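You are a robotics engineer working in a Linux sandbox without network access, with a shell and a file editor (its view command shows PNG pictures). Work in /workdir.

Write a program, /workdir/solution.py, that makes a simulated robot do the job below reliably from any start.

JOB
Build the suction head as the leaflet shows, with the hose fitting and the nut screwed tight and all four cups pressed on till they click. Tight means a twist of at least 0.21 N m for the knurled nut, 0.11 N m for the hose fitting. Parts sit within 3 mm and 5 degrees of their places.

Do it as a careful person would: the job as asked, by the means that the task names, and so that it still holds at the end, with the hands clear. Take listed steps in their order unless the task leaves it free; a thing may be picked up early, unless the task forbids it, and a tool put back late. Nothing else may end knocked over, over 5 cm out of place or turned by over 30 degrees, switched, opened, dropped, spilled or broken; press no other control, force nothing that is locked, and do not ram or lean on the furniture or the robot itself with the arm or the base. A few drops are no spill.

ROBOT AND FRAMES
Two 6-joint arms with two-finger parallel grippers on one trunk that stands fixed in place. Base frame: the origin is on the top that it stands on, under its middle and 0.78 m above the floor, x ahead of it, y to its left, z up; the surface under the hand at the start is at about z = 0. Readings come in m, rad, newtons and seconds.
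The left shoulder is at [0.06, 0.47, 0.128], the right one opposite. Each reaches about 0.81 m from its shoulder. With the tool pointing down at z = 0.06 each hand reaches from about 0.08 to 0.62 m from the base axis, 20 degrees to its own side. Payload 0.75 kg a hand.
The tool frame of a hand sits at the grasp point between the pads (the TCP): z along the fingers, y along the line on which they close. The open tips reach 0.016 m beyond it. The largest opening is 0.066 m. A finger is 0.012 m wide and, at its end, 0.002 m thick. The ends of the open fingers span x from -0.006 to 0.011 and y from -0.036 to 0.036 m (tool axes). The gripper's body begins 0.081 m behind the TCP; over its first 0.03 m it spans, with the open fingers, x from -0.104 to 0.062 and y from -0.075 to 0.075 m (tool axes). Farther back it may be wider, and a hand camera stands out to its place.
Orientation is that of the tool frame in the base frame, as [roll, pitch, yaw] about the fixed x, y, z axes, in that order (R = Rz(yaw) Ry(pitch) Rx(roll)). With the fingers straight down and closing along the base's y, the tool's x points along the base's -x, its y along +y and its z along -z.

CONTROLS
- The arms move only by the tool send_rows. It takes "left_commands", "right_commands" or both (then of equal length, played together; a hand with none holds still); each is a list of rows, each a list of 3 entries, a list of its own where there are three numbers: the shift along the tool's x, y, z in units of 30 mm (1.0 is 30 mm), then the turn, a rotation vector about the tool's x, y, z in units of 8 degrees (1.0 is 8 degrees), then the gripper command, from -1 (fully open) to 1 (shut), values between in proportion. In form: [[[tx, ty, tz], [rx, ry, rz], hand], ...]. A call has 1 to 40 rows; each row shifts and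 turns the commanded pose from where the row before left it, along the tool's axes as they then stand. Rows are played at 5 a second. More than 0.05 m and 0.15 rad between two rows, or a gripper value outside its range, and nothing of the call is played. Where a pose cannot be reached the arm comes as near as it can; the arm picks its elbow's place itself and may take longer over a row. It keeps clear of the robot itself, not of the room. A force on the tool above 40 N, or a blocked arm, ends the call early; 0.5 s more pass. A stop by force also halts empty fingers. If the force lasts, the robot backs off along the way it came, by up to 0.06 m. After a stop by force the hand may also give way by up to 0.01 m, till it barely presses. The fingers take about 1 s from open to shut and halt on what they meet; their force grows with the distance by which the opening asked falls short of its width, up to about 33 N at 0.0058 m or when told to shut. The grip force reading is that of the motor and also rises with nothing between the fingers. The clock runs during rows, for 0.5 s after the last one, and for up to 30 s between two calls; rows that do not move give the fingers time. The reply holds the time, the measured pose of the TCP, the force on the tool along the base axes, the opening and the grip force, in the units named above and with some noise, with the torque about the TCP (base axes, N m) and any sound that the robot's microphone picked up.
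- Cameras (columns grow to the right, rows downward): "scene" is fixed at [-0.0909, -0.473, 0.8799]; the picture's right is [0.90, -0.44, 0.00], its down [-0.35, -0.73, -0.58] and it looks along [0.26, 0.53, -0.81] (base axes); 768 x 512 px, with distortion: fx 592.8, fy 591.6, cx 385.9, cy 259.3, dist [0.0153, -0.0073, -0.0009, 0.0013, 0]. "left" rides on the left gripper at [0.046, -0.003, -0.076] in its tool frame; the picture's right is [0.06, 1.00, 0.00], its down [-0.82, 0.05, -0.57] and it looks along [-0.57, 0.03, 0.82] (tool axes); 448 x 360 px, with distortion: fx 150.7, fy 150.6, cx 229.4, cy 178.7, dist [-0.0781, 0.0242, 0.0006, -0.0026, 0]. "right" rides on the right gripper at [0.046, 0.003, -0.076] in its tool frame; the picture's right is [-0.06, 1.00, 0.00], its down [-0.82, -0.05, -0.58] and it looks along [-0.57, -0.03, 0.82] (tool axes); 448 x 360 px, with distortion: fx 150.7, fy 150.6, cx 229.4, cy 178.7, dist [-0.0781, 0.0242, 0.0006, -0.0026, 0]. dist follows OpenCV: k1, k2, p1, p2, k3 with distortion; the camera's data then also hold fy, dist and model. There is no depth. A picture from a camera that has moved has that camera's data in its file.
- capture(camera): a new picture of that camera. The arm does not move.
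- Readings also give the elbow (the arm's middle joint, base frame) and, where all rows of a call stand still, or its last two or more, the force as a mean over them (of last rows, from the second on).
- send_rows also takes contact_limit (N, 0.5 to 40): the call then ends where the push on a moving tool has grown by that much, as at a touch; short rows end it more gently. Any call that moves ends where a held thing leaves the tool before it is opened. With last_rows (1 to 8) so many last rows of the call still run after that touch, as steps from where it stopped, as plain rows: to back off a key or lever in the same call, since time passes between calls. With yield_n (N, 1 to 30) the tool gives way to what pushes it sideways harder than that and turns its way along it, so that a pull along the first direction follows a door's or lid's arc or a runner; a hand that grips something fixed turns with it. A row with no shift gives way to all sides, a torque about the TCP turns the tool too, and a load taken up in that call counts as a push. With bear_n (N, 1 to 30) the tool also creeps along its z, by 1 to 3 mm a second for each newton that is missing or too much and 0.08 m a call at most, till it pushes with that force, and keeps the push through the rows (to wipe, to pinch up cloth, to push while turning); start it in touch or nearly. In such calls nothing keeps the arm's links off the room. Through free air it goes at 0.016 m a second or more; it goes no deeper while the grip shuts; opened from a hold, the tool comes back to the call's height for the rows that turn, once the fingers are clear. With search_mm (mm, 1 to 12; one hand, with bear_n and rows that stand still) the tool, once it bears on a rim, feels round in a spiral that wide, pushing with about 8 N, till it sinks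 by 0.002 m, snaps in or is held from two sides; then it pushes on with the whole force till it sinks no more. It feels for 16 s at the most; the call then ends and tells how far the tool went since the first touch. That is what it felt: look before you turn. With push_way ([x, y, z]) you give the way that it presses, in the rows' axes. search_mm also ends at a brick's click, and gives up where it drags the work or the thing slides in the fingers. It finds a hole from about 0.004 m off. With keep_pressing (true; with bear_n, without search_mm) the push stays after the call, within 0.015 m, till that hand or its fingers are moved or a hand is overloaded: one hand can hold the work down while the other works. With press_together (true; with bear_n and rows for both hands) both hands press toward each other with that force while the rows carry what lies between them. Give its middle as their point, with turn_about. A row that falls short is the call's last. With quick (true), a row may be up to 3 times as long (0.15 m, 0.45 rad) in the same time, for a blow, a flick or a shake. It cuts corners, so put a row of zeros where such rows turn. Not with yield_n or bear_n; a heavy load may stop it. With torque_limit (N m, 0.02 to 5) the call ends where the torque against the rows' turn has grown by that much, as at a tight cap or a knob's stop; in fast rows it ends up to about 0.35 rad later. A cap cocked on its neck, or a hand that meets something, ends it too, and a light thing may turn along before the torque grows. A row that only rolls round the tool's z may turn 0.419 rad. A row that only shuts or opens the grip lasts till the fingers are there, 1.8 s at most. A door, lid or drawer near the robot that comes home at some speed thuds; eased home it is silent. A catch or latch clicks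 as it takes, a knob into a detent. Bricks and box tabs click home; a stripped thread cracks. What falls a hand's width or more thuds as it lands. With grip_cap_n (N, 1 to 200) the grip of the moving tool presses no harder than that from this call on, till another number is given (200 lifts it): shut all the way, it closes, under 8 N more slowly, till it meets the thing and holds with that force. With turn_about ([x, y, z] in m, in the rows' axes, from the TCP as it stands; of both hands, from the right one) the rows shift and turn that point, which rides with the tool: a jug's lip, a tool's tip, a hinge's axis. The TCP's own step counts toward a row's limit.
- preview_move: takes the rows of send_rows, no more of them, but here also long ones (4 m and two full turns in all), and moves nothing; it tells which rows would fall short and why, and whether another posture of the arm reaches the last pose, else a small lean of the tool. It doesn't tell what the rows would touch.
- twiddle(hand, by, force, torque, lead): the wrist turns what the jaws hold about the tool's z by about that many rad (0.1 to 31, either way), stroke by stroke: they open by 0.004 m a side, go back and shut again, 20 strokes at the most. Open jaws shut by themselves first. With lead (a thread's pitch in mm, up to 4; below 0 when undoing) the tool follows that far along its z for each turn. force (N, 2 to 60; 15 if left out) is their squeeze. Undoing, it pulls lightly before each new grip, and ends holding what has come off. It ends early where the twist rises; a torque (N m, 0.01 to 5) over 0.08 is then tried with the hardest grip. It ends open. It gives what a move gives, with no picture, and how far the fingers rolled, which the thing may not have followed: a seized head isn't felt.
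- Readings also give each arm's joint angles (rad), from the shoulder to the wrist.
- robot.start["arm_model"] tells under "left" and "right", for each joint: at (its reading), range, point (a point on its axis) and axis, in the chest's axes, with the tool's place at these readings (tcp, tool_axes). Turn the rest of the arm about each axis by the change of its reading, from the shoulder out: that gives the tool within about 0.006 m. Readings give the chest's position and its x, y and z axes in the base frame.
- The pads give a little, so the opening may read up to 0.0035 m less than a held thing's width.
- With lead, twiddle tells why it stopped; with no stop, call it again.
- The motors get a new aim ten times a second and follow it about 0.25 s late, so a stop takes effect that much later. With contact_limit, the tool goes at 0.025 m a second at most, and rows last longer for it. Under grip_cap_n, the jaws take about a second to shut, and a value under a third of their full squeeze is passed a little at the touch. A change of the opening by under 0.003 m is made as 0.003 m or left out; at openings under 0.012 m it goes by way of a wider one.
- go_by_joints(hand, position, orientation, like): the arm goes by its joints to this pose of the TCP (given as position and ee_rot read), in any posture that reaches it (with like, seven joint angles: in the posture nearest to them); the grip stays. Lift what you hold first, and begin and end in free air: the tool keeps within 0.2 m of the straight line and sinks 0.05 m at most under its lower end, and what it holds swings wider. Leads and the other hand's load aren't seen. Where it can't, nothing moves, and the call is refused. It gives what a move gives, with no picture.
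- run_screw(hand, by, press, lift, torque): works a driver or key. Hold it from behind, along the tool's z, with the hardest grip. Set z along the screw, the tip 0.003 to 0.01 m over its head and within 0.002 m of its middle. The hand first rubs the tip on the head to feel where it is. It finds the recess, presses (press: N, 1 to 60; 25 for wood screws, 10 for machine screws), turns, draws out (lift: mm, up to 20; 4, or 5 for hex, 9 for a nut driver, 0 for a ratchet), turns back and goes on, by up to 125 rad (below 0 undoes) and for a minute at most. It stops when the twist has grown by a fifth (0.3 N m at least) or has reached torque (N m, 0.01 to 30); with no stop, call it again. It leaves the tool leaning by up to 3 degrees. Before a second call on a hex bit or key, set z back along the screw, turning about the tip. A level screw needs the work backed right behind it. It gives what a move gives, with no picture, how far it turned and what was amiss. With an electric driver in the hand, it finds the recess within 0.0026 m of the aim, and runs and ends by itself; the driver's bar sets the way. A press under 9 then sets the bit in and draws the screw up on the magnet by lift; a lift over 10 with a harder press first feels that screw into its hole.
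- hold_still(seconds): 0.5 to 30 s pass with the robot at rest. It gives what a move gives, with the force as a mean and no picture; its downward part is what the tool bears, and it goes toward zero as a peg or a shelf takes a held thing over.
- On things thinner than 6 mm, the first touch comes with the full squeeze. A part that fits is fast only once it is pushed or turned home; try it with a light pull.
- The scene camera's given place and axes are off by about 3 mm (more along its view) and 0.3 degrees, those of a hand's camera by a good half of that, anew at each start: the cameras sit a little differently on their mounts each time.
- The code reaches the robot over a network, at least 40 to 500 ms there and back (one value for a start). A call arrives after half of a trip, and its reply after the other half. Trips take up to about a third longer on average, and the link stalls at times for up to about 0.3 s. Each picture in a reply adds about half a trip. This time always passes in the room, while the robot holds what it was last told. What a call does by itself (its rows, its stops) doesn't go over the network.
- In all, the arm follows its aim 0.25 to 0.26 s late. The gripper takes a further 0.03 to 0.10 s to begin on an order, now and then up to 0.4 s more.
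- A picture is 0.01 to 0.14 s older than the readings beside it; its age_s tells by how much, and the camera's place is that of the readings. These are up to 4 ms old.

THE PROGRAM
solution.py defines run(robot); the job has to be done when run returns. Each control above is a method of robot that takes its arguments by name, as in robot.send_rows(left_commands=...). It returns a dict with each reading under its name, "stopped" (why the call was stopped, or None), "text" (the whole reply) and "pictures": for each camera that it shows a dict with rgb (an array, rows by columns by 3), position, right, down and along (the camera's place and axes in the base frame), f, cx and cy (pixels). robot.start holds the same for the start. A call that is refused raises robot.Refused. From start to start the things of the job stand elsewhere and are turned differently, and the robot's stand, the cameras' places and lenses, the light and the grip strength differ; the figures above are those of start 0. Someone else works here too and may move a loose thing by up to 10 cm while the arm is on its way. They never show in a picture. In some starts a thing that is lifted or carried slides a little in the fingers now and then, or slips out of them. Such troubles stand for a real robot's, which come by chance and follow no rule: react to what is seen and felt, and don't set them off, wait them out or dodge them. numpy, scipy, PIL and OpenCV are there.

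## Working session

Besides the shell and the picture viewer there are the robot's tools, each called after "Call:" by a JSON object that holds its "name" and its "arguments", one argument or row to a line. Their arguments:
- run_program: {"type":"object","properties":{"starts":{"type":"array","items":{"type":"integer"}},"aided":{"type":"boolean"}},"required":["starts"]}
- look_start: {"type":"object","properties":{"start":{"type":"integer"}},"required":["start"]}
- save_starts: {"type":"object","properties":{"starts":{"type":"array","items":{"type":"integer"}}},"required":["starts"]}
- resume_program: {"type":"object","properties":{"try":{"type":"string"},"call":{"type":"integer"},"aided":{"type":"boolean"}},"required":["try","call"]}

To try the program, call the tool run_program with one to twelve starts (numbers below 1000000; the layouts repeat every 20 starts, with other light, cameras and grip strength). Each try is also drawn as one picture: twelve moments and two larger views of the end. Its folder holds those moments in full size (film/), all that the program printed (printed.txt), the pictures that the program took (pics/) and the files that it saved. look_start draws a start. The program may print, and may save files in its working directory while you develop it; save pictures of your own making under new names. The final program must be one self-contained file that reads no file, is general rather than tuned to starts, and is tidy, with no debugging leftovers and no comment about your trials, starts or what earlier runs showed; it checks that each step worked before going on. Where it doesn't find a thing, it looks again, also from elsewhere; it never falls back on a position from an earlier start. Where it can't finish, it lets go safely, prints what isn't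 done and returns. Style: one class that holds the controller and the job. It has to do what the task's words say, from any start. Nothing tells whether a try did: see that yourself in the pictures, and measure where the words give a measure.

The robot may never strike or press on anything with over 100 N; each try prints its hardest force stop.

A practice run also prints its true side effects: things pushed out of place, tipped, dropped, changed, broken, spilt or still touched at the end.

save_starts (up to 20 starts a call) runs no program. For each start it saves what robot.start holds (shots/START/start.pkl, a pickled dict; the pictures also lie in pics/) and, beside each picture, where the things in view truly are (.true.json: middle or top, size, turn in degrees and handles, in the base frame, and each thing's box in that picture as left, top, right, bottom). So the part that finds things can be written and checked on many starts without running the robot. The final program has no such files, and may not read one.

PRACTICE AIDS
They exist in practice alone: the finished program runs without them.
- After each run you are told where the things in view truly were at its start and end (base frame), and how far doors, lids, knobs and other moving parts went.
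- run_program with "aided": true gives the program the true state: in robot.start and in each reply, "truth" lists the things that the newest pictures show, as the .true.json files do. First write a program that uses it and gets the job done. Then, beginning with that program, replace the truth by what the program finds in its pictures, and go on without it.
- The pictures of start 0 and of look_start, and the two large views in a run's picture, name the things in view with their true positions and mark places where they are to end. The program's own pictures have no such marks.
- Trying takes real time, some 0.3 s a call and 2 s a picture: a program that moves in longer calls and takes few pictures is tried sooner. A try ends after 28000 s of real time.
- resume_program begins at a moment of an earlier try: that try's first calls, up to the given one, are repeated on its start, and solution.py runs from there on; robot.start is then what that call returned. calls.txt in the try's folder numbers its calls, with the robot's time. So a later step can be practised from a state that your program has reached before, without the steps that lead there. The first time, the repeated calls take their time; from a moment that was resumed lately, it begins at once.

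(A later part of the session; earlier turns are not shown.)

```bash
cd /workdir; cat src/f_plan.py
```

```text
    # ------------------------------------------------------------ planning grasps

    def grips(self, thing, tilts):
        """Tool poses in a thing's frame: rows by tilt against its axis (and by shift), columns by turn about it."""
        if thing in self.parts:
            poses = pointing(tilts, np.arange(0, 360, 10) * DEG) @ pose(p=-PAD if len(tilts) > 1 else -PAD * EZ)
            return shifted(poses, thing.how.height * EZ)
        poses = pointing(tilts, [0, np.pi]) @ pose(p=-PAD)
        poses[..., 2, 3] = thing.how.height - (poses[..., 2, :3] @ hand_points(0).T).min(-1)
        return np.vstack([shifted(poses, (thing.shape.middle + np.outer([1, -1], shift * EX)) * EX)
                          for shift in (0, -0.025, 0.025)])

    def rate(self, arm, poses, gap, ignore, lift=0.0):
        """The merit of tool poses for taking or leaving a thing; below -5 where they can't be used."""
        flat = poses.reshape(-1, 4, 4)
        q, comfort = self.comfort(arm, flat)
        comfort = np.minimum(comfort, self.comfort(arm, shifted(flat, 0.05 * EZ))[1])
        merit = np.full(len(flat), -9.0)
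        good = np.flatnonzero((comfort > 0.06) & (flat[:, 2, 2] < -0.4))
        if len(good):
            good = good[self.hand_clearance(shifted(flat[good], lift * EZ), gap, ignore) > 0.3 * MM]
        if len(good):
            room = np.min([self.hand_clearance(shifted(flat[good], z * EZ), gap, ignore) for z in (0.006, 0.024, 0.045)], 0)
            merit[good] = (np.minimum(room, 0.008) / 0.008 + 2 * np.minimum(comfort[good], 0.3) - 9 * (room < 1.5 * MM)
                           - 0.8 * (1 + flat[good, 2, 2]) - 0.04 * abs(q[good, 5]) - 0.05 * abs(q[good, 3])
                           - 1.5 * np.tanh(0.7 * self.doubt(flat[good])))
        return merit.reshape(poses.shape[:-2])

    def rate_grips(self, arm, thing, poses):
        return self.rate(arm, poses, thing.how.opening, [thing], 3 * MM * (thing in self.slabs))

    def plan(self, thing, goals, tilts):
        """The best way to take a thing and to set it at one of the goals with the same grip.

        All things but the block may arrive turned about their own axis, as far as their shape allows.
        """
        grips, best = self.grips(thing, tilts), None
        cost = abs(tilts) * (0 if tilts is ALL_TILTS else 0.5)
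        if thing in self.slabs:
            cost = np.r_[4 * cost, 4 * cost + 1, 4 * cost + 1]
        for arm in self.arms:
            take = self.rate_grips(arm, thing, self.where(thing) @ grips)
            if thing is self.fitting:
                take -= 0.3 * (np.arange(36) % 6 != 3)
            rows = np.flatnonzero(take.max(1) > -5)
            for goal in goals if len(rows) else ():
                leave = self.rate_grips(arm, thing, goal @ grips[rows])
                merit = (take[rows] - cost[rows, None])[:, :, None] + leave[:, None]
                if thing is self.block:
                    merit -= 9 * (1 - np.eye(2))
                k, first, last = np.unravel_index(merit.argmax(), merit.shape)
                if merit.max() > (best.merit if best else -4):
                    grip = grips[rows[k], first]
                    best = Record(merit=merit.max(), arm=arm, grip=grip, goal=goal @ grips[rows[k], last] @ inv(grip))
        return best

    def plan_if(self, supposed, T, thing, goals, tilts):
        """The plan that there would be if something lay at another pose."""
        base, supposed.base = supposed.base, inv(self.where(supposed.parent)) @ T
        if supposed.slot is not None:
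            supposed.base = moved(supposed.base, -self.x[supposed.slot])
        way = self.plan(thing, goals, tilts)
        supposed.base = base
        return way

    def gap_between(self, part, form, T):
        """How far a part is from a shape at a pose."""
        return distance(form, apply(inv(T) @ self.where(part), part.shape.skin), 0.1).min()

    def loose_parts(self):
        return [part for part in self.parts if not part.lost and part.seat is None]

    def upright(self, part):
        return angle(self.where(part)[:3, 2], EZ) < 8 * DEG

    def free_spots(self, part, near, avoid):
        """Upright poses on the board with room round them, the nearest to a point first; avoid is a shape and its pose."""
        xs, ys = np.meshgrid(np.arange(-0.105, 0.11, 0.015), np.arange(-0.3, 0.31, 0.015))
        poses = self.where(self.board) @ np.array([pose(p=[x, y, self.board_top]) for x, y in zip(xs.flat, ys.flat)])
        points = np.vstack([ring(0, 0, z, r, 12)[:, :3] for z, r in ((7, 14), (7, 28), (18, 28))])
        poses = poses[self.clearance(poses, points, [part]) > 5 * MM]
        if avoid:
            poses = poses[distance(avoid[0], apply(inv(avoid[1]), poses[:, :3, 3]), 0.1) > 0.05]
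        chosen = []
        for T in poses[np.argsort(norm(poses[:, :3, 3] - near))]:
            if all(norm(T[:3, 3] - other[:3, 3]) > 0.04 for other in chosen):
                chosen.append(T)
        return chosen[:16]

    def plan_touch(self, thing, tilts, offset=np.zeros(3)):
        """The best way to set the shut fingertips on a thing's top and to move them on by an offset."""
        T = self.where(thing)
        plumb = apply(T, thing.shape.middle) + np.outer(np.arange(0, 0.04, 0.25 * MM), EZ)
        top = plumb[np.argmax(distance(thing.shape, apply(inv(T), plumb)) > 0)]
        poses = shifted(pointing(tilts, np.arange(0, 360, 30) * DEG) @ pose(p=-FINGERTIP), top).reshape(-1, 4, 4)
        merits = np.array([np.minimum(*(self.rate(arm, at, 0, [thing], 2 * MM) for at in (poses, shifted(poses, offset))))
                           for arm in self.arms])
        side, k = np.unravel_index(merits.argmax(), merits.shape)
        return Record(arm=self.arms[side], grip=inv(T) @ poses[k]) if merits.max() > -5 else None

    def roll_range(self, arm, part):
        """The lowest and highest angle of the last joint to which the open hand can roll without touching anything."""
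        angles = np.arange(-2.7, 2.71, 0.1)
        poses = np.array([shifted(self.where(arm), -EZ * 2 * MM) @ pose(rot(EZ * (a - arm.q[5]))) for a in angles])
        blocked = angles[self.hand_clearance(poses, part.how.opening, [part, self.block, self.plate]) < 5 * MM]
        return max(blocked[blocked < arm.q[5]] + 0.1, default=-2.7), min(blocked[blocked > arm.q[5]] - 0.1, default=2.7)

    # ------------------------------------------------------------ taking and leaving

    def reach_round(self, arm, thing, grip):
        """Brings the open fingers down round a thing, making sure on the way that it is still there."""
        def goal():
            return self.where(thing) @ grip

        self.make_way(arm)
        arm.asked = thing.how.opening
        self.travel(arm, shifted(goal(), EZ * 0.04))
        self.check(arm, thing)
        self.approach(arm, goal, (24, 14))
        self.check(arm, thing)
        error = self.approach(arm, goal, (7, 3, 0))
        self.note('reach', thing.kind, arm.name, 'error', error * 1000)
        self.ease(arm)

    def touch(self, arm, thing, grip):
        """Brings the shut fingertips down on a thing."""
        def goal():
            return self.where(thing) @ grip

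        self.make_way(arm)
        arm.asked = 30 * MM
        self.travel(arm, shifted(goal(), EZ * 0.03))
        self.check(arm, self.block, thing)
        arm.asked = 0
        self.approach(arm, goal, (18, 10, 5, 2))
        self.glide(arm, shifted(goal(), -EZ * 3 * MM))

    def shut(self, arm, thing):
        gap = self.set_jaws(arm, 0, grip_cap_n=thing.how.squeeze)
        if not thing.how.gaps[0] < gap < thing.how.gaps[1]:
            raise RuntimeError(f'the {thing.kind} is not in the fingers ({gap})')

    def take(self, arm, thing, grip):
        self.reach_round(arm, thing, grip)
        self.shut(arm, thing)
        thing.home = self.where(thing)
        self.hand_over(thing, arm)
        arm.held, T = thing, thing.base
        centre = apply(T, thing.how.height * EZ)
        turn = swing(T[:3, 1], T[:3, 1] * EY) if thing in self.slabs else swing(T[:3, 2], T[:3, 2] * [1, 0, 1])
        thing.base = pose(turn, centre * [1, 0, 1]) @ shifted(T, -centre)
        self.note('take', thing.kind, 'gap', arm.gap, 'centred by', centre[1] * 1000)
        self.view_load(arm)
        self.rise(arm, 0.04)

    def view_load(self, arm, *others):
        """Looks how the held thing lies in the fingers."""
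        thing = arm.held
        if thing in self.slabs:
            self.loosen(thing, spread([0.3, 1.5, 0.3], [1.5, 0.2, 1.5]))
            view = self.check(arm, thing, *others)
            T = self.between(arm, thing)
            self.note('   load', thing.kind, T[:3, 3] * 1000, T[:2, 2] / DEG)
            return view
        view = self.check(arm, *others)
        R, T = self.where(arm)[:3, :3], self.where(thing)
        root = np.kron(np.eye(2), R) * spread([0, 4, 0], [2.5, 0.3, 2.5])
        patches = self.patches([view], thing.kind, self.colour_spot(thing), [thing])
        _, share, found = self.match(patches, thing.shape, T, root, (2, 1.5, 1, 0, 0, 0))
        step = step_to(found, T)
        self.note('   load', thing.kind, round(share, 2), 'turn %.1f' % (step[:3] @ R[:, 1] / DEG), step[3:] @ R * 1000)
        return view

    def line_up(self, arm, base, seat, entry):
        """Brings the held thing to just above a pose in another thing's frame. Gives what yields the tool's goal."""
        def goal():
            return self.where(base) @ seat @ inv(self.between(arm, arm.held))

        over = shifted(goal(), EZ * (entry + 0.022))
        if arm.held in self.slabs and base is self.block:
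            side = self.where(base)[:3, 1] * np.sign(self.where(base)[:3, 1] @ (arm.shoulder - over[:3, 3]))
            self.travel(arm, shifted(over, 0.045 * side))
            self.view_load(arm, base, *[stem for stem in self.stems if stem.seat is not None])
        self.travel(arm, over)
        self.view_load(arm, base)
        self.approach(arm, goal, entry / MM + np.array([14, 8]))
        self.view_load(arm, base)
        miss = self.approach(arm, goal, entry / MM + np.array([4.5, 2]))
        self.note('line up', arm.held.kind, miss[:3] / DEG, miss[3:] * 1000)
        return goal

    def sink(self, arm, goal, depth, entry):
        """Lowers the held thing to a height over its goal, shaking it where it sticks. Gives the way that is left."""
        def height():
            return (self.where(arm) - goal())[2, 3]

        stuck = 0
        while height() > depth + MM and stuck < (4 if height() > depth + 3.5 * MM else 1):
            before = height()
            if not stuck:
                self.glide(arm, shifted(goal(), EZ * max(before - 6 * MM, depth - 2 * MM)))
            if before - height() < 2 * MM and height() > depth + MM:
                on_rim = height() > entry - 3 * MM
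                self.shake(arm, shifted(goal(), EZ * height()), min(3 + 2 * stuck, 7), (3 + (0.4 + on_rim) * stuck) * MM)
                if height() > entry - 3 * MM:
                    self.correct(arm, step_to(goal(), self.where(arm)) * [1, 1, 1, 1, 1, 0])
                self.note('shake', stuck, 'from', before * 1000, 'to', height() * 1000, self.between(self.block, arm.held)[:3, 3] * 1000)
            stuck = 0 if before - height() > 1.5 * MM else stuck + 1
        self.note('sunk', arm.held.kind, height() * 1000, depth * 1000)
        return height() - depth

    def release(self, arm, parent):
        thing = arm.held
        self.ease(arm)
        self.hand_over(thing, parent)
        arm.held = None
        self.set_jaws(arm, thing.how.opening)
        self.rise(arm, 0.04)

    def set_down(self, arm, T):
        """Sets the held thing down on the board."""
        goal = self.line_up(arm, self.board, inv(self.where(self.board)) @ T, 0)
        self.glide(arm, shifted(goal(), -EZ * 2 * MM))
        thing = arm.held
        self.release(arm, self.board)
        if thing in self.slabs:
            self.loosen(thing, spread(1, 2))

    def move(self, thing, goals, tilts):
        """Takes a thing to the first of some places on the board that it can be taken to. Tells whether it could."""
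        for first in range(0, len(goals), 4):
            way = self.plan(thing, goals[first:first + 4], tilts)
            if way:
                self.note('move', thing.kind, way.arm.name, way.merit, angle(way.grip[:3, 2], -EZ) / DEG, way.goal[:3, 3] * 1000)
                self.take(way.arm, thing, way.grip)
                self.set_down(way.arm, way.goal)
                return True
        return False

    def handy_places(self, part, avoid):
        """Poses near the arms: on its side where the part can be stood up from there, and then upside down."""
        spots = [T for arm in self.arms
                 for T in self.free_spots(part, arm.shoulder * [1, 0.5, 0] + 0.26 * EX, avoid)[:2]]
        rated = []
        for spot in spots:
            for yaw, tilt in [(yaw, 90) for yaw in range(0, 360, 45)] + [(0, 180)] * (180 in part.shape.rests):
                T = spot @ pose(rot(EZ * yaw * DEG) @ rot(EY * tilt * DEG)) @ pose(p=-part.shape.middle)
                T = self.dropped(part.shape, T, [part])
                way = self.plan_if(part, T, part, [spot], TILTS[::3])
                if way or tilt == 180:
                    rated.append(((way.merit if way else -9) - norm(T[:3, 3] - self.where(part)[:3, 3]), T))
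        return [T for _, T in sorted(rated, key=lambda item: -item[0])]

    def stand_up(self, part, near, avoid=None):
        """Stands a part up near a point, or puts it where that is easier. Tells whether it could."""
        return (self.move(part, self.free_spots(part, near, avoid), TILTS)
                or self.move(part, self.handy_places(part, avoid), ALL_TILTS))

    def slides(self, thing, tilts):
        """Level offsets by which a thing can slide freely to where it can be taken, the best first."""
        T, ways = self.where(thing), turns(2, np.arange(0, 360, 15) * DEG)[..., 0]
        offsets = ways[:, None] * np.arange(5, 95, 5)[:, None] * MM
        track = shifted(np.tile(T, (offsets.size // 3, 1, 1)), offsets.reshape(-1, 3) + 2.5 * MM * EZ)
        free = self.clearance(track, thing.shape.skin, [thing]).reshape(len(ways), -1) > 0
        offsets = offsets[np.logical_and.accumulate(free, 1)]
        if thing in self.parts:
            offsets = offsets[norm(offsets) > 0.018][::5]
        grips = T @ self.grips(thing, tilts)
        grips = grips[grips[..., 2, 2] < -0.9]
        if not len(offsets) * len(grips):
            return []
        poses = shifted(np.tile(grips, (len(offsets), 1, 1, 1)), offsets[:, None])
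        merit = np.max([self.rate_grips(arm, thing, poses).max(1) for arm in self.arms], 0) - 10 * norm(offsets)
        return [offsets[k] for k in np.argsort(-merit) if merit[k] > -5]

    def make_room(self, thing, goals, tilts):
        """Takes away a part that keeps the hand from a thing, or draws the thing aside. Tells whether it could."""
        T = self.where(thing)
        near = [part for part in self.loose_parts() if part is not thing and self.gap_between(part, thing.shape, T) < 0.05]
        return (any(self.plan_if(part, NOWHERE, thing, goals, tilts) and self.clear_away(part, thing.shape, T) for part in near)
                or thing is not self.block and any(self.drag(thing, offset) for offset in self.slides(thing, tilts))
                or any(self.clear_away(part, thing.shape, T) for part in near))

    def clear_away(self, part, form, T):
        """Takes a part away from a shape at a pose. Tells whether it could."""
        self.locate(part)
        return self.stand_up(part, self.where(part)[:3, 3], (form, T))

    def drag(self, thing, offset):
        """Draws a thing along what it lies on, with the shut fingertips on its top. Tells whether it could."""
        way = self.plan_touch(thing, SLIGHT_TILTS[::2], offset)
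        if way:
            self.note('drag', thing.kind, way.arm.name, offset * 1000)
            self.touch(way.arm, thing, way.grip)
            self.push(way.arm, 3)
            self.nudge(way.arm, np.r_[0, 0, 0, offset + 4 * MM * unit(offset)], 12)
            self.rise(way.arm, 0.04)
            thing.base = shifted(thing.base, offset @ self.where(thing.parent)[:3, :3] * (1 if thing in self.slabs else 0.6))
            if thing in self.slabs:
                self.loosen(thing, spread([1, 1, 5], [6, 6, 1]))
        return bool(way)
```

```bash
cd /workdir; cat src/g_job.py
```

```text
    # ------------------------------------------------------------ the steps of the leaflet

    def assembly(self):
        return [thing for thing in self.things if self.block in (thing, thing.parent)]

    def block_suits(self, T):
        """Whether the block would lie level and firm at a pose, with both arms able to work on it."""
        corners = apply(inv(self.where(self.board)) @ T, np.array([(x, y, 0) for x in (-95, 130) for y in (-18, 18)]) * MM)
        return (angle(T[:3, 2], EZ) < 1.5 * DEG and (abs(corners[:, :2]) < self.board.shape.high[:2]).all()
                and all(self.plan_if(self.block, T, thing, [T @ pose(p=EZ * thing.how.seat)], SLIGHT_TILTS)
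                        for thing in (self.gasket, self.plate) if thing.seat is None))

    def block_places(self):
        """Poses for the block on the board, the best first, each with the loose parts that are in its way."""
        B = self.where(self.board)
        poses = np.array([B @ pose(rot(EZ * yaw * DEG), [x, y - B[1, 3], self.board_top - self.block.shape.low[2]])
                          for x in np.arange(-0.095, 0.011, 0.015) for y in np.arange(-0.1, 0.07, 0.015)
                          for yaw in (-100, -90, -80, 80, 90, 100)])
        poses = poses[self.clearance(poses, self.block.shape.skin + 10 * MM * EZ, self.parts + self.assembly()) > 7 * MM]
        places, now = [], self.where(self.block)
        for T in poses:
            in_way = [part for part in self.loose_parts()
                      if self.gap_between(part, self.block.shape, T) < (0.012 if self.upright(part) else 0.03)]
            reach = max(norm((T[:3, 3] - arm.shoulder)[:2]) for arm in self.arms)
            places.append((reach + 0.07 * len(in_way) + 0.1 * abs(T[0, 0]) + 2 * max(0, 0.2 - T[0, 3])
                           + 0.02 * angle(T[:3, 0], now[:3, 0]), T, in_way))
        return [place[1:] for place in sorted(places, key=lambda place: place[0])]

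    def settle_block(self):
        """Moves the block to a level place between the arms, unless it lies at one."""
        for _ in range(8):
            self.locate(self.block)
            self.note('block at', self.where(self.block)[:3, 3] * 1000, self.where(self.block)[:2, 2] / DEG)
            self.block_ready = self.block_suits(self.where(self.block))
            if self.block_ready:
                return
            places = self.block_places()[:40]
            for T, in_way in places:
                if self.plan(self.block, [T], SLIGHT_TILTS) and self.block_suits(T):
                    if all(self.clear_away(part, self.block.shape, T) for part in in_way):
                        self.move(self.block, [T], SLIGHT_TILTS)
                        break
            else:
                if not self.make_room(self.block, [T for T, _ in places[:8]], SLIGHT_TILTS):
                    break
        raise RuntimeError('the block has no good place')

    def fetch(self, thing, x):
        """Takes a thing in a grip with which it can be put on the block at x. Gives the arm and the thing's seat."""
        tilts = NO_TILT if thing.how.pitch else SLIGHT_TILTS if thing in self.slabs else TILTS
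        for _ in range(6):
            self.locate(thing)
            seat, upright = self.where(self.block) @ pose(p=[x * MM, 0, thing.how.seat]), self.upright(thing)
            way = self.plan(thing, [seat], tilts) if upright or thing.kind not in ('fitting', 'nut', 'cup') else None
            if way:
                self.note('fetch', thing.kind, way.arm.name, way.merit, angle(way.grip[:3, 2], -EZ) / DEG)
                seat = inv(self.where(self.block)) @ way.goal
                self.take(way.arm, thing, way.grip)
                return way.arm, seat
            if thing in self.slabs:
                better = self.block_ready = self.make_room(thing, [seat], tilts)
            else:
                better = (self.stand_up(thing, seat[:3, 3] if upright else (seat + self.where(thing))[:3, 3] / 2)
                          or self.make_room(thing, self.handy_places(thing, None)[:8], ALL_TILTS))
            if not better:
                break
        raise RuntimeError(f'the {thing.kind} cannot be brought to its place')

    def mount(self, thing, x):
        """Puts a thing in its place on the block; one with a thread is only started on it."""
        arm, seat = self.fetch(thing, x)
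        how, thing.aim, thing.turned = thing.how, seat, 0.0
        for _ in range(3):
            goal = self.line_up(arm, self.block, seat, how.entry)
            depth = how.start
            if thing is self.gasket:
                depth = max(0, FINGERTIP[2] - self.between(arm, thing)[2, 3])
            left = self.sink(arm, goal, depth, how.entry)
            if left < how.slack:
                break
            self.note('RETRY', thing.kind, left * 1000)
            self.rise(arm, how.entry - depth - left + 0.02)
            self.shaken(2)
        else:
            raise RuntimeError(f'the {thing.kind} does not go on')
        if how.pitch:
            start = arm.q[5]
            self.roll(arm, min(self.roll_range(arm, thing)[1] - start, 2.5), 0.2, MM, torque_limit=0.1)
            thing.turned = arm.q[5] - start
        self.release(arm, self.block)
        self.shaken(1)
        if thing in self.slabs:
            self.loosen(thing, spread(1, 2))
        else:
            turn = thing.base[:3, :3]
            thing.base = pose(swing(turn[:, 2], EZ) @ turn, seat[:3, 3] + depth * EZ)
        self.check(arm, thing)
        if thing in self.slabs and not self.is_down(thing):
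            raise RuntimeError(f'the {thing.kind} is not down')
        thing.aim, thing.seat = None, seat

    def is_down(self, slab):
        T = self.between(self.block, slab)
        error = T[:3, 3] - slab.how.seat * EZ
        self.note('mounted', slab.kind, T[:2, 2] / DEG, T[1, 0] / DEG, error * 1000)
        return norm(error[:2]) < 3 * MM and abs(error[2]) < 2.5 * MM and max(abs(T[1:3, 0])) < 2 * DEG

    def make_sure(self, thing):
        """Looks closely whether a thing sits at the place to which it was brought."""
        if thing in self.slabs:
            self.put(thing, self.block, thing.aim, spread(1.5, 2.5))
            there = self.inspect(thing)
            sits = there and self.is_down(thing)
        else:
            height = max(0, thing.how.start - thing.turned * thing.how.pitch / (2 * np.pi))
            thing.parent, thing.base, thing.lost = self.block, shifted(thing.aim, height * EZ), False
            views = self.close_looks(self.nearest_arm(thing), self.colour_spot(thing), [thing])
            sits = there = self.shown(views, thing, spread([1, 1, 20], [1, 1, 1.5]))[1] > 0.24
        self.note('make sure', thing.kind, there, sits)
        thing.aim, thing.seat = None, thing.aim if sits else None
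        if not there:
            self.lose(thing)

    def shaken(self, amount):
        """The block and the board may have shifted a little."""
        self.loosen(self.block, amount * spread([0, 0, 0.6], [1.2, 1.2, 0]))
        self.loosen(self.board, amount * spread([0, 0, 0.05], [0.3, 0.3, 0]))

    def tighten(self, part):
        """Runs a started part down its thread, stroke by stroke, and tightens it slowly with the block held down."""
        way = self.plan(part, [self.where(part)], NO_TILT)
        if way is None:
            raise RuntimeError(f'the {part.kind} cannot be reached')
        arm, how, seated, stops = way.arm, part.how, False, 0
        lead = how.pitch / (2 * np.pi)
        self.reach_round(arm, part, shifted(way.grip, 1.5 * MM * EZ))
        lowest = self.where(arm)[2, 3] - (part.base - part.seat)[2, 3]
        low, high = self.roll_range(arm, part)
        while stops < (1 if part.turned * lead > 0.85 * how.start else 3):
            if part.turned * lead > 2 * how.start:
                part.seat = None
                raise RuntimeError(f'the {part.kind} is not on its thread')
            self.roll(arm, -((arm.q[5] - low) // (60 * DEG)) * 60 * DEG, 0.41)
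            self.shut(arm, part)
            start, room = arm.q[5], high - arm.q[5]
            if seated:
                self.push(arm, 12)
                reply = self.roll(arm, min(room, 0.95), 0.025, torque_limit=how.twist)
            else:
                sink = np.clip(self.where(arm)[2, 3] - lowest, 0, room * lead)
                reply = self.roll(arm, room, 0.14, sink, torque_limit=0.07)
            stopped, twist = 'torque grew' in (reply['stopped'] or ''), -arm.base[:3, 2] @ reply[arm.name + '_ft_torque']
            part.turned += max(arm.q[5] - start, 0.1)
            part.base = shifted(part.base, -EZ * min((arm.q[5] - start) * lead, (part.base - part.seat)[2, 3]))
            self.note('stroke', seated, stopped, 'turned %.2f total %.2f twist %.2f' % (arm.q[5] - start, part.turned, twist), 'gap', arm.gap, self.between(self.block, arm)[:3, 3] * 1000)
            if seated and not reply['cut']:
                self.push(arm, 0, 2)
            self.set_jaws(arm, arm.gap + 12 * MM)
            stops = stops + 1 if seated and stopped else 0
            seated = stopped or seated and abs(twist) > 0.15
        part.fast = True
        turn = self.between(self.block, arm)[:3, :3] @ way.grip[:3, :3].T
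        part.base = pose(swing(turn[:, 2], EZ) @ turn, part.seat[:3, 3])
        self.rise(arm, 0.04)
        self.shaken(4)
        self.check(arm, self.block)

    def press(self, cup):
        """Presses a cup on with the shut fingers, harder and harder till it clicks."""
        way = self.plan_touch(cup, NO_TILT)
        if way is None:
            raise RuntimeError('a cup cannot be reached')
        arm = way.arm
        self.touch(arm, cup, way.grip)
        for force in range(14, 50, 5):
            self.sounds.clear()
            reply = self.push(arm, force, 3)
            self.note('press', force, reply[arm.name + '_force'], self.between(self.block, arm)[:3, 3] * 1000)
            if reply['cut'] or any('snap' in sound for sound in self.sounds):
                break
        cup.fast = any('snap' in sound for sound in self.sounds)
        self.push(arm, 0, 2)
        self.rise(arm, 0.03)
        self.shaken(1)
        if not cup.fast:
            raise RuntimeError('the cup does not click')

    def mount_next(self, parts, side):
        """Mounts the loose part that lies farthest to one side on the free place farthest to that side."""
        def turn(part):
            _, y, z = self.where(part)[:3, 3]
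            return side * y + 2 * (z > 0.03) - 9 * part.lost

        free = [x for x in BORES if all(part.seat is None or abs(part.seat[0, 3] / MM - x) > 9 for part in parts)]
        self.mount(max((part for part in parts if part.seat is None), key=turn),
                   max(free, key=lambda x: side * x * self.where(self.block)[1, 0]))

    def press_next(self):
        self.press(min((cup for cup in self.cups if not cup.fast), key=lambda cup: self.where(cup)[1, 3]))

    def find_all(self, attempts=3):
        """Searches for all that is lost, from more places while something is missing."""
        for attempt in range(attempts):
            if any(thing.lost for thing in self.slabs + self.parts):
                views = self.survey(attempt)
                for kind in () if self.board.lost or self.block.lost else ('stem', 'cup', 'nut', 'fitting'):
                    self.search(views, kind)
        self.surveyed = not any(thing.lost for thing in self.slabs)
        if not self.surveyed:
            raise RuntimeError('the board and the large parts were not all found')

    def draw_back(self):
        """Puts down what a hand holds, lets go, and draws the hands back."""
        for arm in self.arms:
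            if arm.held is not None:
                self.put_back(arm)
            if not arm.parked:
                self.set_jaws(arm, min(max(arm.gap + 12 * MM, arm.asked), OPEN))
                if self.where(arm)[2, 3] < 0.16:
                    self.rise(arm, 0.05)
                self.park(arm)

    def put_back(self, arm):
        """Sets the held thing down where it was taken or, failing that, on what is under it."""
        thing = arm.held
        try:
            self.rise(arm, max(0.01, 0.12 - self.where(arm)[2, 3]))
            self.set_down(arm, thing.home)
            thing.aim = None
        except (RuntimeError, self.robot.Refused):
            if arm.held is not None:
                self.nudge(arm, np.r_[0, 0, 0, -EZ * self.where(arm)[2, 3]], 30, contact_limit=12)
                self.release(arm, self.board)
                self.lose(thing)

    def recover(self):
        """After a trouble: frees the hands, and makes sure again of where things are."""
        self.draw_back()
        self.shaken(4)
        view = self.overview()
        if not self.block.lost and not self.confirm(view, self.block) and not self.inspect(self.block):
            self.lose(self.block)
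        if self.block.lost and self.surveyed:
            self.locate(self.block)
        for thing in self.things:
            if thing.aim is not None:
                self.make_sure(thing)
        self.find_all(1)

    def steps_left(self):
        """The steps of the leaflet that are not done, in their order."""
        def loose(*things):
            return any(thing.seat is None for thing in things)

        steps = ((not self.surveyed, 'find the parts', self.find_all),
                 (not self.block_ready, 'lay the block ready', self.settle_block),
                 (loose(self.fitting), 'put in the hose fitting', lambda: self.mount(self.fitting, PORT)),
                 (not self.fitting.fast, 'tighten the hose fitting', lambda: self.tighten(self.fitting)),
                 (loose(self.gasket), 'lay on the gasket', lambda: self.mount(self.gasket, 0)),
                 (loose(*self.stems), 'put in the stems', lambda: self.mount_next(self.stems, -1)),
                 (loose(self.plate), 'lay on the clamp plate', lambda: self.mount(self.plate, 0)),
                 (loose(self.nut), 'put on the nut', lambda: self.mount(self.nut, 0)),
                 (not self.nut.fast, 'tighten the nut', lambda: self.tighten(self.nut)),
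                 (loose(*self.cups), 'put on the cups', lambda: self.mount_next(self.cups, 1)),
                 (not all(cup.fast for cup in self.cups), 'press on the cups', self.press_next))
        return [(name, step) for left, name, step in steps if left]

    def attempt(self, *actions):
        """Runs actions. Gives what went wrong, or None."""
        try:
            for action in actions:
                action()
        except (RuntimeError, ValueError, self.robot.Refused) as trouble:
            self.note('TROUBLE', trouble)
            self.bad_poses.append(self.target)
            return str(trouble)
        return None

    def run(self):
        trouble, failures = None, []
        while self.steps_left() and len(failures) < 40:
            name, step = self.steps_left()[0]
            if failures.count(name) > 12:
                break
            self.mark('recover' if trouble else name)
            trouble = self.attempt(self.recover if trouble else step)
            failures += [name] * bool(trouble)
        for _ in range(3):
            if self.attempt(self.draw_back) is None:
                break
        if self.steps_left():
            print(f'Not done: {", ".join(name for name, _ in self.steps_left())}. Last trouble: {trouble}.')
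        else:
            print('The suction head is built.')
```

```bash
cd /workdir; cat src/a_head.py
```

```text
"""Builds the suction head of the leaflet with a two-armed robot.

One Kalman filter holds the errors of both arms, the camera mounts and the poses of all
things, and is updated by fitting the things' edges to each picture. A sampling planner picks
grasps that keep clear of the rest. Each step is checked by sight or by feel, and tried again
where it failed.
"""
from types import SimpleNamespace

import cv2
import numpy as np
from scipy.spatial import ConvexHull
from scipy.spatial.transform import Rotation

MM, DEG = 1e-3, np.pi / 180
EX, EY, EZ = np.eye(3)
DOWN = np.diag([-1.0, 1.0, -1.0])
OPEN = 66 * MM


class Record(SimpleNamespace):
    __eq__, __ne__, __hash__ = object.__eq__, object.__ne__, object.__hash__


# ---------------------------------------------------------------- geometry

def rot(vector):
    return cv2.Rodrigues(np.asarray(vector, float))[0]


def rotvec(R):
    return Rotation.from_matrix(R).as_rotvec()


def pose(R=np.eye(3), p=(0, 0, 0)):
    T = np.eye(4)
    T[:3, :3], T[:3, 3] = R, p
    return T


def inv(T):
    return pose(T[:3, :3].T, -T[:3, :3].T @ T[:3, 3])


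def apply(T, points):
    return points @ np.swapaxes(T[..., :3, :3], -1, -2) + (T[..., None, :3, 3] if T.ndim > 2 else T[:3, 3])


def shifted(T, offset):
    T = T.copy()
    T[..., :3, 3] += offset
    return T


def moved(T, step):
    """T turned about its own origin and shifted, by a rotation vector and an offset."""
    return pose(rot(step[:3]) @ T[:3, :3], T[:3, 3] + step[3:])


def step_to(goal, T):
    return np.r_[rotvec(goal[:3, :3] @ T[:3, :3].T), goal[:3, 3] - T[:3, 3]]


def norm(v):
    return np.linalg.norm(v, axis=-1)


def unit(v):
    return v / (norm(v)[..., None] + 1e-12)


def angle(a, b):
    return np.arccos(np.clip(unit(a) @ unit(b), -1, 1))


def swing(a, b):
    """The shortest rotation that takes direction a to direction b."""
    return rot(unit(np.cross(a, b)) * angle(a, b))


def skew(v):
    return np.array([[0, -v[2], v[1]], [v[2], 0, -v[0]], [-v[1], v[0], 0]])


def spread(turn, shift):
    """Standard deviations of a pose from degrees and millimetres, each one number or three."""
    return np.r_[np.ones(3) * turn * DEG, np.ones(3) * shift * MM]


def turns(axis, angles):
    """Rotation matrices about the y (1) or z (2) axis."""
    R = np.zeros(np.shape(angles) + (3, 3))
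    i, j = (axis + 1) % 3, (axis + 2) % 3
    R[..., axis, axis] = 1
    R[..., i, i] = R[..., j, j] = np.cos(angles)
    R[..., j, i], R[..., i, j] = np.sin(angles), -np.sin(angles)
    return R


def pointing(tilts, spins):
    """Tool poses by tilt against the vertical and by turn about it."""
    tilt, spin = np.meshgrid(tilts, spins, indexing='ij')
    poses = np.tile(np.eye(4), tilt.shape + (1, 1))
    poses[..., :3, :3] = turns(2, spin) @ DOWN @ turns(1, -tilt)
    return poses


# ---------------------------------------------------------------- shapes (given in mm)

def convex(points):
    points = np.array(points, float) * MM
    planes = np.unique(ConvexHull(points).equations.round(7), axis=0)
    return Record(points=points, planes=planes)


def slab(xs, ys, zs):
    return convex([(x, y, z) for x in xs for y in ys for z in zs])


def drum(r0, z0, r1, z1, x=0, sides=20):
    a = (np.arange(sides) + 0.5) * 2 * np.pi / sides
    return convex(np.vstack([np.c_[x + r * np.cos(a), r * np.sin(a), z + 0 * a] for r, z in ((r0, z0), (r1, z1))]))


def line(a, b, count):
    """Edge samples: rows of a point and a tangent."""
    a, b = np.array(a) * MM, np.array(b) * MM
    return np.c_[np.linspace(a, b, 2 * count + 1)[1::2], np.tile(unit(b - a), (count, 1))]


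def ring(x, y, z, r, count=14):
    a = np.arange(count) * 2 * np.pi / count
    return np.c_[np.c_[x + r * np.cos(a), y + r * np.sin(a), z + 0 * a] * MM, -np.sin(a), np.cos(a), 0 * a]


def rim(xs, ys, zs, pitch):
    """The top edges of a slab; the last column is the height of the side below them."""
    corners = [(xs[0], ys[0]), (xs[1], ys[0]), (xs[1], ys[1]), (xs[0], ys[1])]
    rows = np.vstack([line((*a, zs[1]), (*b, zs[1]), int(norm(np.subtract(a, b)) / pitch))
                      for a, b in zip(corners, corners[1:] + corners[:1])])
    return np.c_[rows, np.full(len(rows), (zs[1] - zs[0]) * MM)]


def shape(pieces, edges=(), **more):
    points = np.vstack([piece.points for piece in pieces])
    edges = np.vstack([np.pad(e, ((0, 0), (0, 7 - e.shape[1]))) for e in edges] + [np.zeros((0, 7))])
    underside = (edges[:, :3] - edges[:, 6:] * EZ)[edges[:, 6] > 0]
    skin = np.vstack([points[::1 + len(points) // 100], underside, underside[::4] * [1, 0, 1]])
    return Record(pieces=pieces, edges=edges, skin=skin, low=points.min(0), high=points.max(0),
                  middle=(points.min(0) + points.max(0)) / 2, **more)


def turned(profile, pieces=(), edges=(), coloured=slice(None), **more):
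    """A round part from (radius, height, radius, height) sections; rests are the tilts at which it can lie."""
    drums = [drum(*section) for section in profile]
    rings = [ring(0, 0, z, r, int(2.5 * r)) for r, z in np.unique(np.reshape(profile, (-1, 2)), axis=0)]
    return shape(drums + list(pieces), rings + list(edges), profile=np.array(profile, float),
                 coloured=shape(drums[coloured] or drums), tinted=len(drums[coloured]) > 0, **more)


def ridges(prism):
    """The edges of an upright prism."""
    low, high = np.split(prism.points / MM, 2)
    return [line(a, b, 5) for starts, ends in ((low, np.roll(low, 1, 0)), (high, np.roll(high, 1, 0)), (low, high))
            for a, b in zip(starts, ends)]


BORES, PORT = (-84, -44, 44, 84), 122
BOARD = (-130, 130), (-330, 330), (0, 6)
RACK = (-84, -56), (125, 291), (6, 23)
BLOCK = (-108, 138), (-28, 28), (-32, 0)
GASKET = (-102, 102), (-23, 23), (0, 3)
PLATE = (-102, 102), (-22, 22), (0, 8)
RAILS = [slab((43, 107), (y - 3, y + 3), (0, 14)) for y in (-188, -62, 62, 188)]
HEXAGON = drum(12.7, 7, 12.7, 21.7, sides=6)
SHAPES = dict(
    board=shape([slab(*BOARD[:2], (-12, 6)), slab(*RACK)] + RAILS,
                [rim(*BOARD, 8), rim(*RACK, 5)] + [ring(-70, 208 + y, 23, 6.1) for y in (-67.5, -22.5, 22.5, 67.5)]),
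    block=shape([slab(*BLOCK), drum(4, 0, 4, 29, sides=8), drum(2.5, 0, 2.5, 7, -22, 8), drum(2.5, 0, 2.5, 7, 22, 8)],
                [rim(*BLOCK, 4)] + [ring(x, 0, 0, 6.3) for x in BORES + (PORT,)]),
    gasket=shape([slab(*GASKET)], [rim(*GASKET, 4)] + [ring(x, 0, 3, 6.2) for x in BORES] + [ring(0, 0, 3, 4.6)]),
    plate=shape([slab(*PLATE)], [rim(*PLATE, 4)] + [ring(x, 0, 8, 5.4) for x in BORES] + [ring(0, 0, 8, 4.7)]),
    stem=turned([(5.8, 0, 5.8, 16), (9.3, 16, 9.3, 21), (4.9, 21, 4.9, 46), (3.7, 46, 3.7, 56)], rests=(0, 92)),
    cup=turned([(8.7, 0, 8.7, 11), (8.7, 11, 13.2, 15), (13.2, 15, 10.2, 18.5), (10.2, 18.5, 15, 26)], rests=(0, 73, 180)),
    nut=turned([(14.7, 0, 14.7, 20)], [], [ring(0, 0, z, 4, 12) for z in (0, 20)], slice(0), rests=(0, 24, 90)),
    fitting=turned([(5.6, 0, 5.6, 7), (8, 22, 8, 30), (9, 30, 9, 33)], [HEXAGON], ridges(HEXAGON), slice(2, 3),
                   rests=(0, 55, 90, 180)),
    # What stands behind the board (the leaflet on its stand, and stock), in the board's frame.
    backdrop=shape([convex([(x, y, z) for x, z in ((132, 0), (335, 0), (335, 270), (264, 270)) for y in (-25, 425)]),
                    slab((185, 265), (-115, -15), (0, 70)), slab((250, 450), (-520, -200), (0, 115))]),
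    trunk=shape([drum(58, 0, 58, 60, sides=12), drum(24, 60, 24, 420, sides=12)]),
    foot=shape([drum(107, 0, 107, 160, sides=12), drum(107, 160, 70, 225, sides=12)]))

# One finger with the jaws shut, and the gripper's body, in the tool frame.
FINGER = [[(9.8, 0, 16.3), (0, 0, 15.6), (9.8, 2, 16.3), (0, 2, 15.6), (19.5, 26, -36.5), (21, 5.3, -38),
           (-25.4, 6.9, -53.4), (-20, 26, -50)],
          [(x, y, z) for x in (-19, 24) for y, z in ((6, -39), (31, -38), (36, -50), (36, -76), (8, -76))]]
FINGER_EDGES = [((9.75, 0.06, 16.41), (0.03, -0.25, 15.38), 4), ((-1.2, 0.1, 11.9), (-22.9, 6.1, -46.5), 20),
                ((10.2, 1.4, 13.8), (14.6, 13, -10.1), 14)]
BODY = (-104, 62), (-75, 75), (-135, -81)
WRIST = shape([slab(*BODY), slab((-35, 35), (-35, 35), (-230, -135))])


def jaws(gap):
    """The two fingers at an opening."""
    def side(points, sign):
        return (np.array(points) + [0, gap / MM / 2, 0]) * [1, sign, 1]
    return shape([convex(side(piece, s)) for piece in FINGER for s in (-1, 1)],
                 [line(side(a, s), side(b, s), n) for a, b, n in FINGER_EDGES for s in (-1, 1)])


def hand_points(gap):
    """Points on the fingers and on the gripper's body, for checks of clearance."""
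    wedge, root = np.array(FINGER[0], float), np.array(FINGER[1], float)
    ribs = [np.linspace(wedge[a], wedge[b], 7) for a, b in ((0, 5), (1, 6), (2, 4), (3, 7))]
    finger = np.vstack(ribs + [(ribs[0] + ribs[1]) / 2, (ribs[2] + ribs[3]) / 2, root]) + [0, gap / MM / 2, 0]
    body = [(x, y, z) for x in np.linspace(*BODY[0], 7) for y in np.linspace(*BODY[1], 7) for z in BODY[2]
            if z == BODY[2][1] or x in BODY[0] or y in BODY[1]]
    return (np.vstack([finger, finger * [1, -1, 1], body]) + [0, 0, 2]) * MM


def distance(form, points, reach=30 * MM):
    """Distance of points from a shape; beyond reach it is only a lower bound."""
    x, y, z = (abs(points[..., k] - form.middle[k]) - (form.high - form.low)[k] / 2 for k in range(3))
    result = np.maximum(np.maximum(x, y), z)
    near = result < reach
    if near.any():
        close = np.vstack([points[near].T, np.ones(near.sum())])
        result[near] = np.min([(piece.planes @ close).max(0) for piece in form.pieces], 0)
    return result


def hides(form, eye, points, margin):
    """Which points the shape, grown by a margin, hides from the eye."""
    hidden = np.zeros(len(points), bool)
    rays = points - eye
    near = norm(np.cross(unit(rays), form.middle - eye)) < norm(form.high - form.low) / 2 + 2 * MM
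    for piece in form.pieces if near.any() else ():
        slope = rays[near] @ piece.planes[:, :3].T + 1e-12
        t = (margin - piece.planes[:, 3] - piece.planes[:, :3] @ eye) / slope
        enter, leave = np.where(slope < 0, t, 0).max(1), np.where(slope > 0, t, 9).min(1)
        hidden[near] |= (enter < leave) & (enter < 1 - (2.5 * abs(margin) + MM) / norm(rays[near]))
    return hidden


def outline(form, eye):
    """The edges of a round part that an eye sees: points, normals across the view, and on which side its colour is."""
    side = unit(np.cross(EZ, eye))
    flanks = [line(s * r0 * side + z0 * EZ, s * r1 * side + z1 * EZ, int(np.ceil((z1 - z0) / 2.5)))
              for r0, z0, r1, z1 in form.profile for s in (-1, 1)]
    edges = np.vstack([form.edges[:, :6]] + flanks)
    edges = edges[~hides(form, eye, edges[:, :3], -0.15 * MM)]
    points, normals = edges[:, :3], np.cross(edges[:, 3:], unit(edges[:, :3] - eye))
    beside = np.vstack([points + s * 0.7 * MM * unit(normals) for s in (-1, 1)])
    inner, outer = np.split(hides(form.coloured, eye, 3 * beside - 2 * eye, 0) * form.tinted, 2)
    return points, normals, inner.astype(float) - outer


# ---------------------------------------------------------------- pictures

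def project(lens, points):
    depth = np.maximum(points[..., 2], 2 * MM)
    x, y = np.clip(points[..., 0] / depth, -4, 4), np.clip(points[..., 1] / depth, -4, 4)
    k1, k2, p1, p2, k3 = lens.dist
    r2 = x * x + y * y
    gain = 1 + r2 * (k1 + r2 * (k2 + r2 * k3))
    return np.stack([lens.fx * (x * gain + 2 * p1 * x * y + p2 * (r2 + 2 * x * x)) + lens.cx,
                     lens.fy * (y * gain + p1 * (r2 + 2 * y * y) + 2 * p2 * x * y) + lens.cy], -1)


def sight_lines(lens, pixels):
    K = np.array([[lens.fx, 0, lens.cx], [0, lens.fy, lens.cy], [0, 0, 1]])
    flat = cv2.undistortPoints(np.array(pixels, float).reshape(-1, 1, 2), K, lens.dist)[:, 0]
    return np.c_[flat, np.ones(len(flat))]


def sample(image, pixels, how=cv2.INTER_LINEAR):
    """The image at a two-dimensional array of pixel positions; zero outside."""
    return cv2.remap(image, pixels.astype(np.float32), None, how)


def within(mask, pixels):
    return sample(mask.view(np.uint8), pixels[None], cv2.INTER_NEAREST)[0] > 0 if len(pixels) else np.zeros(0, bool)


def silhouette(view, hulls, grow=0):
    """The mask of convex bodies, each given by its corners in the camera's frame."""
    mask = np.zeros(view.image.shape[:2], np.uint8)
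    for points in hulls:
        if points[:, 2].min() > 5 * MM:
            corners = np.round(project(view.lens, points) * 8).astype(np.int32)
            cv2.fillConvexPoly(mask, cv2.convexHull(corners), 1, shift=3)
    return cv2.dilate(mask, np.ones((2 * grow + 1,) * 2)) > 0


def blur(image, sigma):
    return cv2.GaussianBlur(image, (0, 0), sigma)


def ramp(value, zero, one):
    return np.clip((value - zero) / (one - zero), 0, 1)


def edge_maps(image):
    """How clearly each pixel is an edge across each of eight directions."""
    smooth = blur(np.sqrt(image + 0.01), 0.8).reshape(*image.shape[:2], -1)
    gx, gy = (cv2.Sobel(smooth, -1, a, 1 - a).reshape(smooth.shape) / 8 for a in (1, 0))
    xx, xy, yy = (np.einsum('ijk,ijk->ij', a, b) for a, b in ((gx, gx), (gx, gy), (gy, gy)))
    power = xx + yy + 1e-9
    maps = []
    for a in np.arange(8) * np.pi / 8:
        c, s = np.float32(np.cos(a)), np.float32(np.sin(a))
        share = np.square((xx * c * c + 2 * xy * c * s + yy * s * s) / power)
        maps.append(share * share * power / (power + np.float32(0.025 ** 2)))
    return maps


def edge_field(image, colour):
    """For each pixel: the doubled direction of its edge, whatever the contrast, and the fall of a colour."""
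    smooth = np.log(blur(image, 0.7) + 0.05)
    gx, gy = (cv2.Sobel(smooth, -1, a, 1 - a) / 8 for a in (1, 0))
    xx, xy, yy = ((a * b).sum(2) for a, b in ((gx, gx), (gx, gy), (gy, gy)))
    level = cv2.dilate(xx + yy, np.ones((3, 3))) + np.float32(0.05 ** 2)
    return np.dstack([(xx - yy) / level, 2 * xy / level] + [cv2.Sobel(colour, -1, a, 1 - a) / -3 for a in (1, 0)])


def nearest_edges(image, pixels, normals, reach):
    """Offset and strength of the best edge along each normal, within reach pixels."""
    steps = np.arange(-reach - 1, reach + 1.01, 0.5)
    along = pixels[:, None] + steps[None, :, None] * normals[:, None]
    sideways = (normals[:, ::-1] * [1, -1])[:, None]
    profile = sum(sample(image, along + k * sideways, cv2.INTER_CUBIC) for k in (-0.8, 0, 0.8)) / 3
    change = profile[:, :-2] - profile[:, 2:]
    slope = norm(change)
    middle = slope[:, 1:-1]
    merit = ((middle >= slope[:, :-2]) & (middle > slope[:, 2:])) * middle / (middle + 0.04)
    merit = merit * np.exp(-0.5 * (steps[2:-2] / reach) ** 2)
    best, rows = merit.argmax(1) + 1, np.arange(len(pixels))
    before, peak, after = (slope[rows, best + k] for k in (-1, 0, 1))
    found = merit.max(1) > 0
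    offset = steps[best + 1] + 0.25 * (before - after) / np.minimum(before - 2 * peak + after, -1e-9)
    return np.where(found, offset, 0), peak * found


# ---------------------------------------------------------------- arm kinematics

def forward(arm, q):
    """Tool pose, joint axes and points on them, for joint angles (also for many at once)."""
    R1 = turns(2, q[..., 0])
    R3 = R1 @ turns(1, q[..., 1] + q[..., 2])
    R4 = R3 @ turns(2, q[..., 3])
    R = R4 @ turns(1, q[..., 4]) @ turns(2, q[..., 5])
    elbow = arm.shoulder + (R1 @ turns(1, q[..., 1] + arm.bend))[..., 2] * arm.lengths[0]
    wrist = elbow + R3[..., 2] * arm.lengths[1]
    T = np.zeros(q.shape[:-1] + (4, 4))
    T[..., :3, :3], T[..., :3, 3], T[..., 3, 3] = R, wrist + R[..., 2] * arm.lengths[2], 1
    axes = np.stack([R1[..., 2], R1[..., 1], R1[..., 1], R3[..., 2], R4[..., 1], R[..., 2]], -2)
    shoulder = arm.shoulder + 0 * elbow
    return T, axes, np.stack([shoulder, shoulder, elbow, wrist, wrist, wrist], -2)


def inverse(arm, T):
    """Joint angles with the elbow up and the wrist bent down; not a number where out of reach."""
    upper, fore, hand = arm.lengths
    w = T[..., :3, 3] - hand * T[..., :3, 2] - arm.shoulder
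    span = np.where(norm(w) < upper + fore, norm(w), np.nan)
    q1 = np.arctan2(w[..., 1], w[..., 0])
    lean = np.arctan2(norm(w[..., :2]), w[..., 2])
    q2 = lean - np.arccos(np.clip((upper ** 2 + span ** 2 - fore ** 2) / (2 * upper * span), -1, 1)) - arm.bend
    q23 = lean + np.arccos(np.clip((fore ** 2 + span ** 2 - upper ** 2) / (2 * fore * span), -1, 1))
    R = np.swapaxes(turns(2, q1) @ turns(1, q23), -1, -2) @ T[..., :3, :3]
    return np.stack([q1, q2, q23 - q2, np.arctan2(R[..., 1, 2], R[..., 0, 2]), np.arccos(np.clip(R[..., 2, 2], -1, 1)),
                     np.arctan2(R[..., 2, 1], -R[..., 2, 0])], -1)


def gravity(arm, q):
    """Rough torques of the arm's own weight about its joints."""
    T, axes, points = forward(arm, q)
    masses = ((1, 0.8, 0.35 * points[1] + 0.65 * points[2]), (2, 0.32, 0.67 * points[2] + 0.33 * points[3]),
              (3, 0.41, 0.17 * points[2] + 0.83 * points[3]), (5, 0.77, apply(T, np.array([-10, 0, -100]) * MM)))
    torque = np.zeros(6)
    for last, mass, centre in masses:
        lever = centre - points[:last + 1]
        torque[:last + 1] += 9.81 * mass * (axes[:last + 1, 1] * lever[:, 0] - axes[:last + 1, 0] * lever[:, 1])
    return torque


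def joint_errors(arm, q):
    """The matrix that takes an arm's error terms (offsets, sag, slack) to errors of its joints."""
    torque = gravity(arm, q)
    return np.hstack([np.eye(6), np.diag(torque)[:, 1:5], np.diag(np.tanh(torque / 0.03))[:, 3:]])
```

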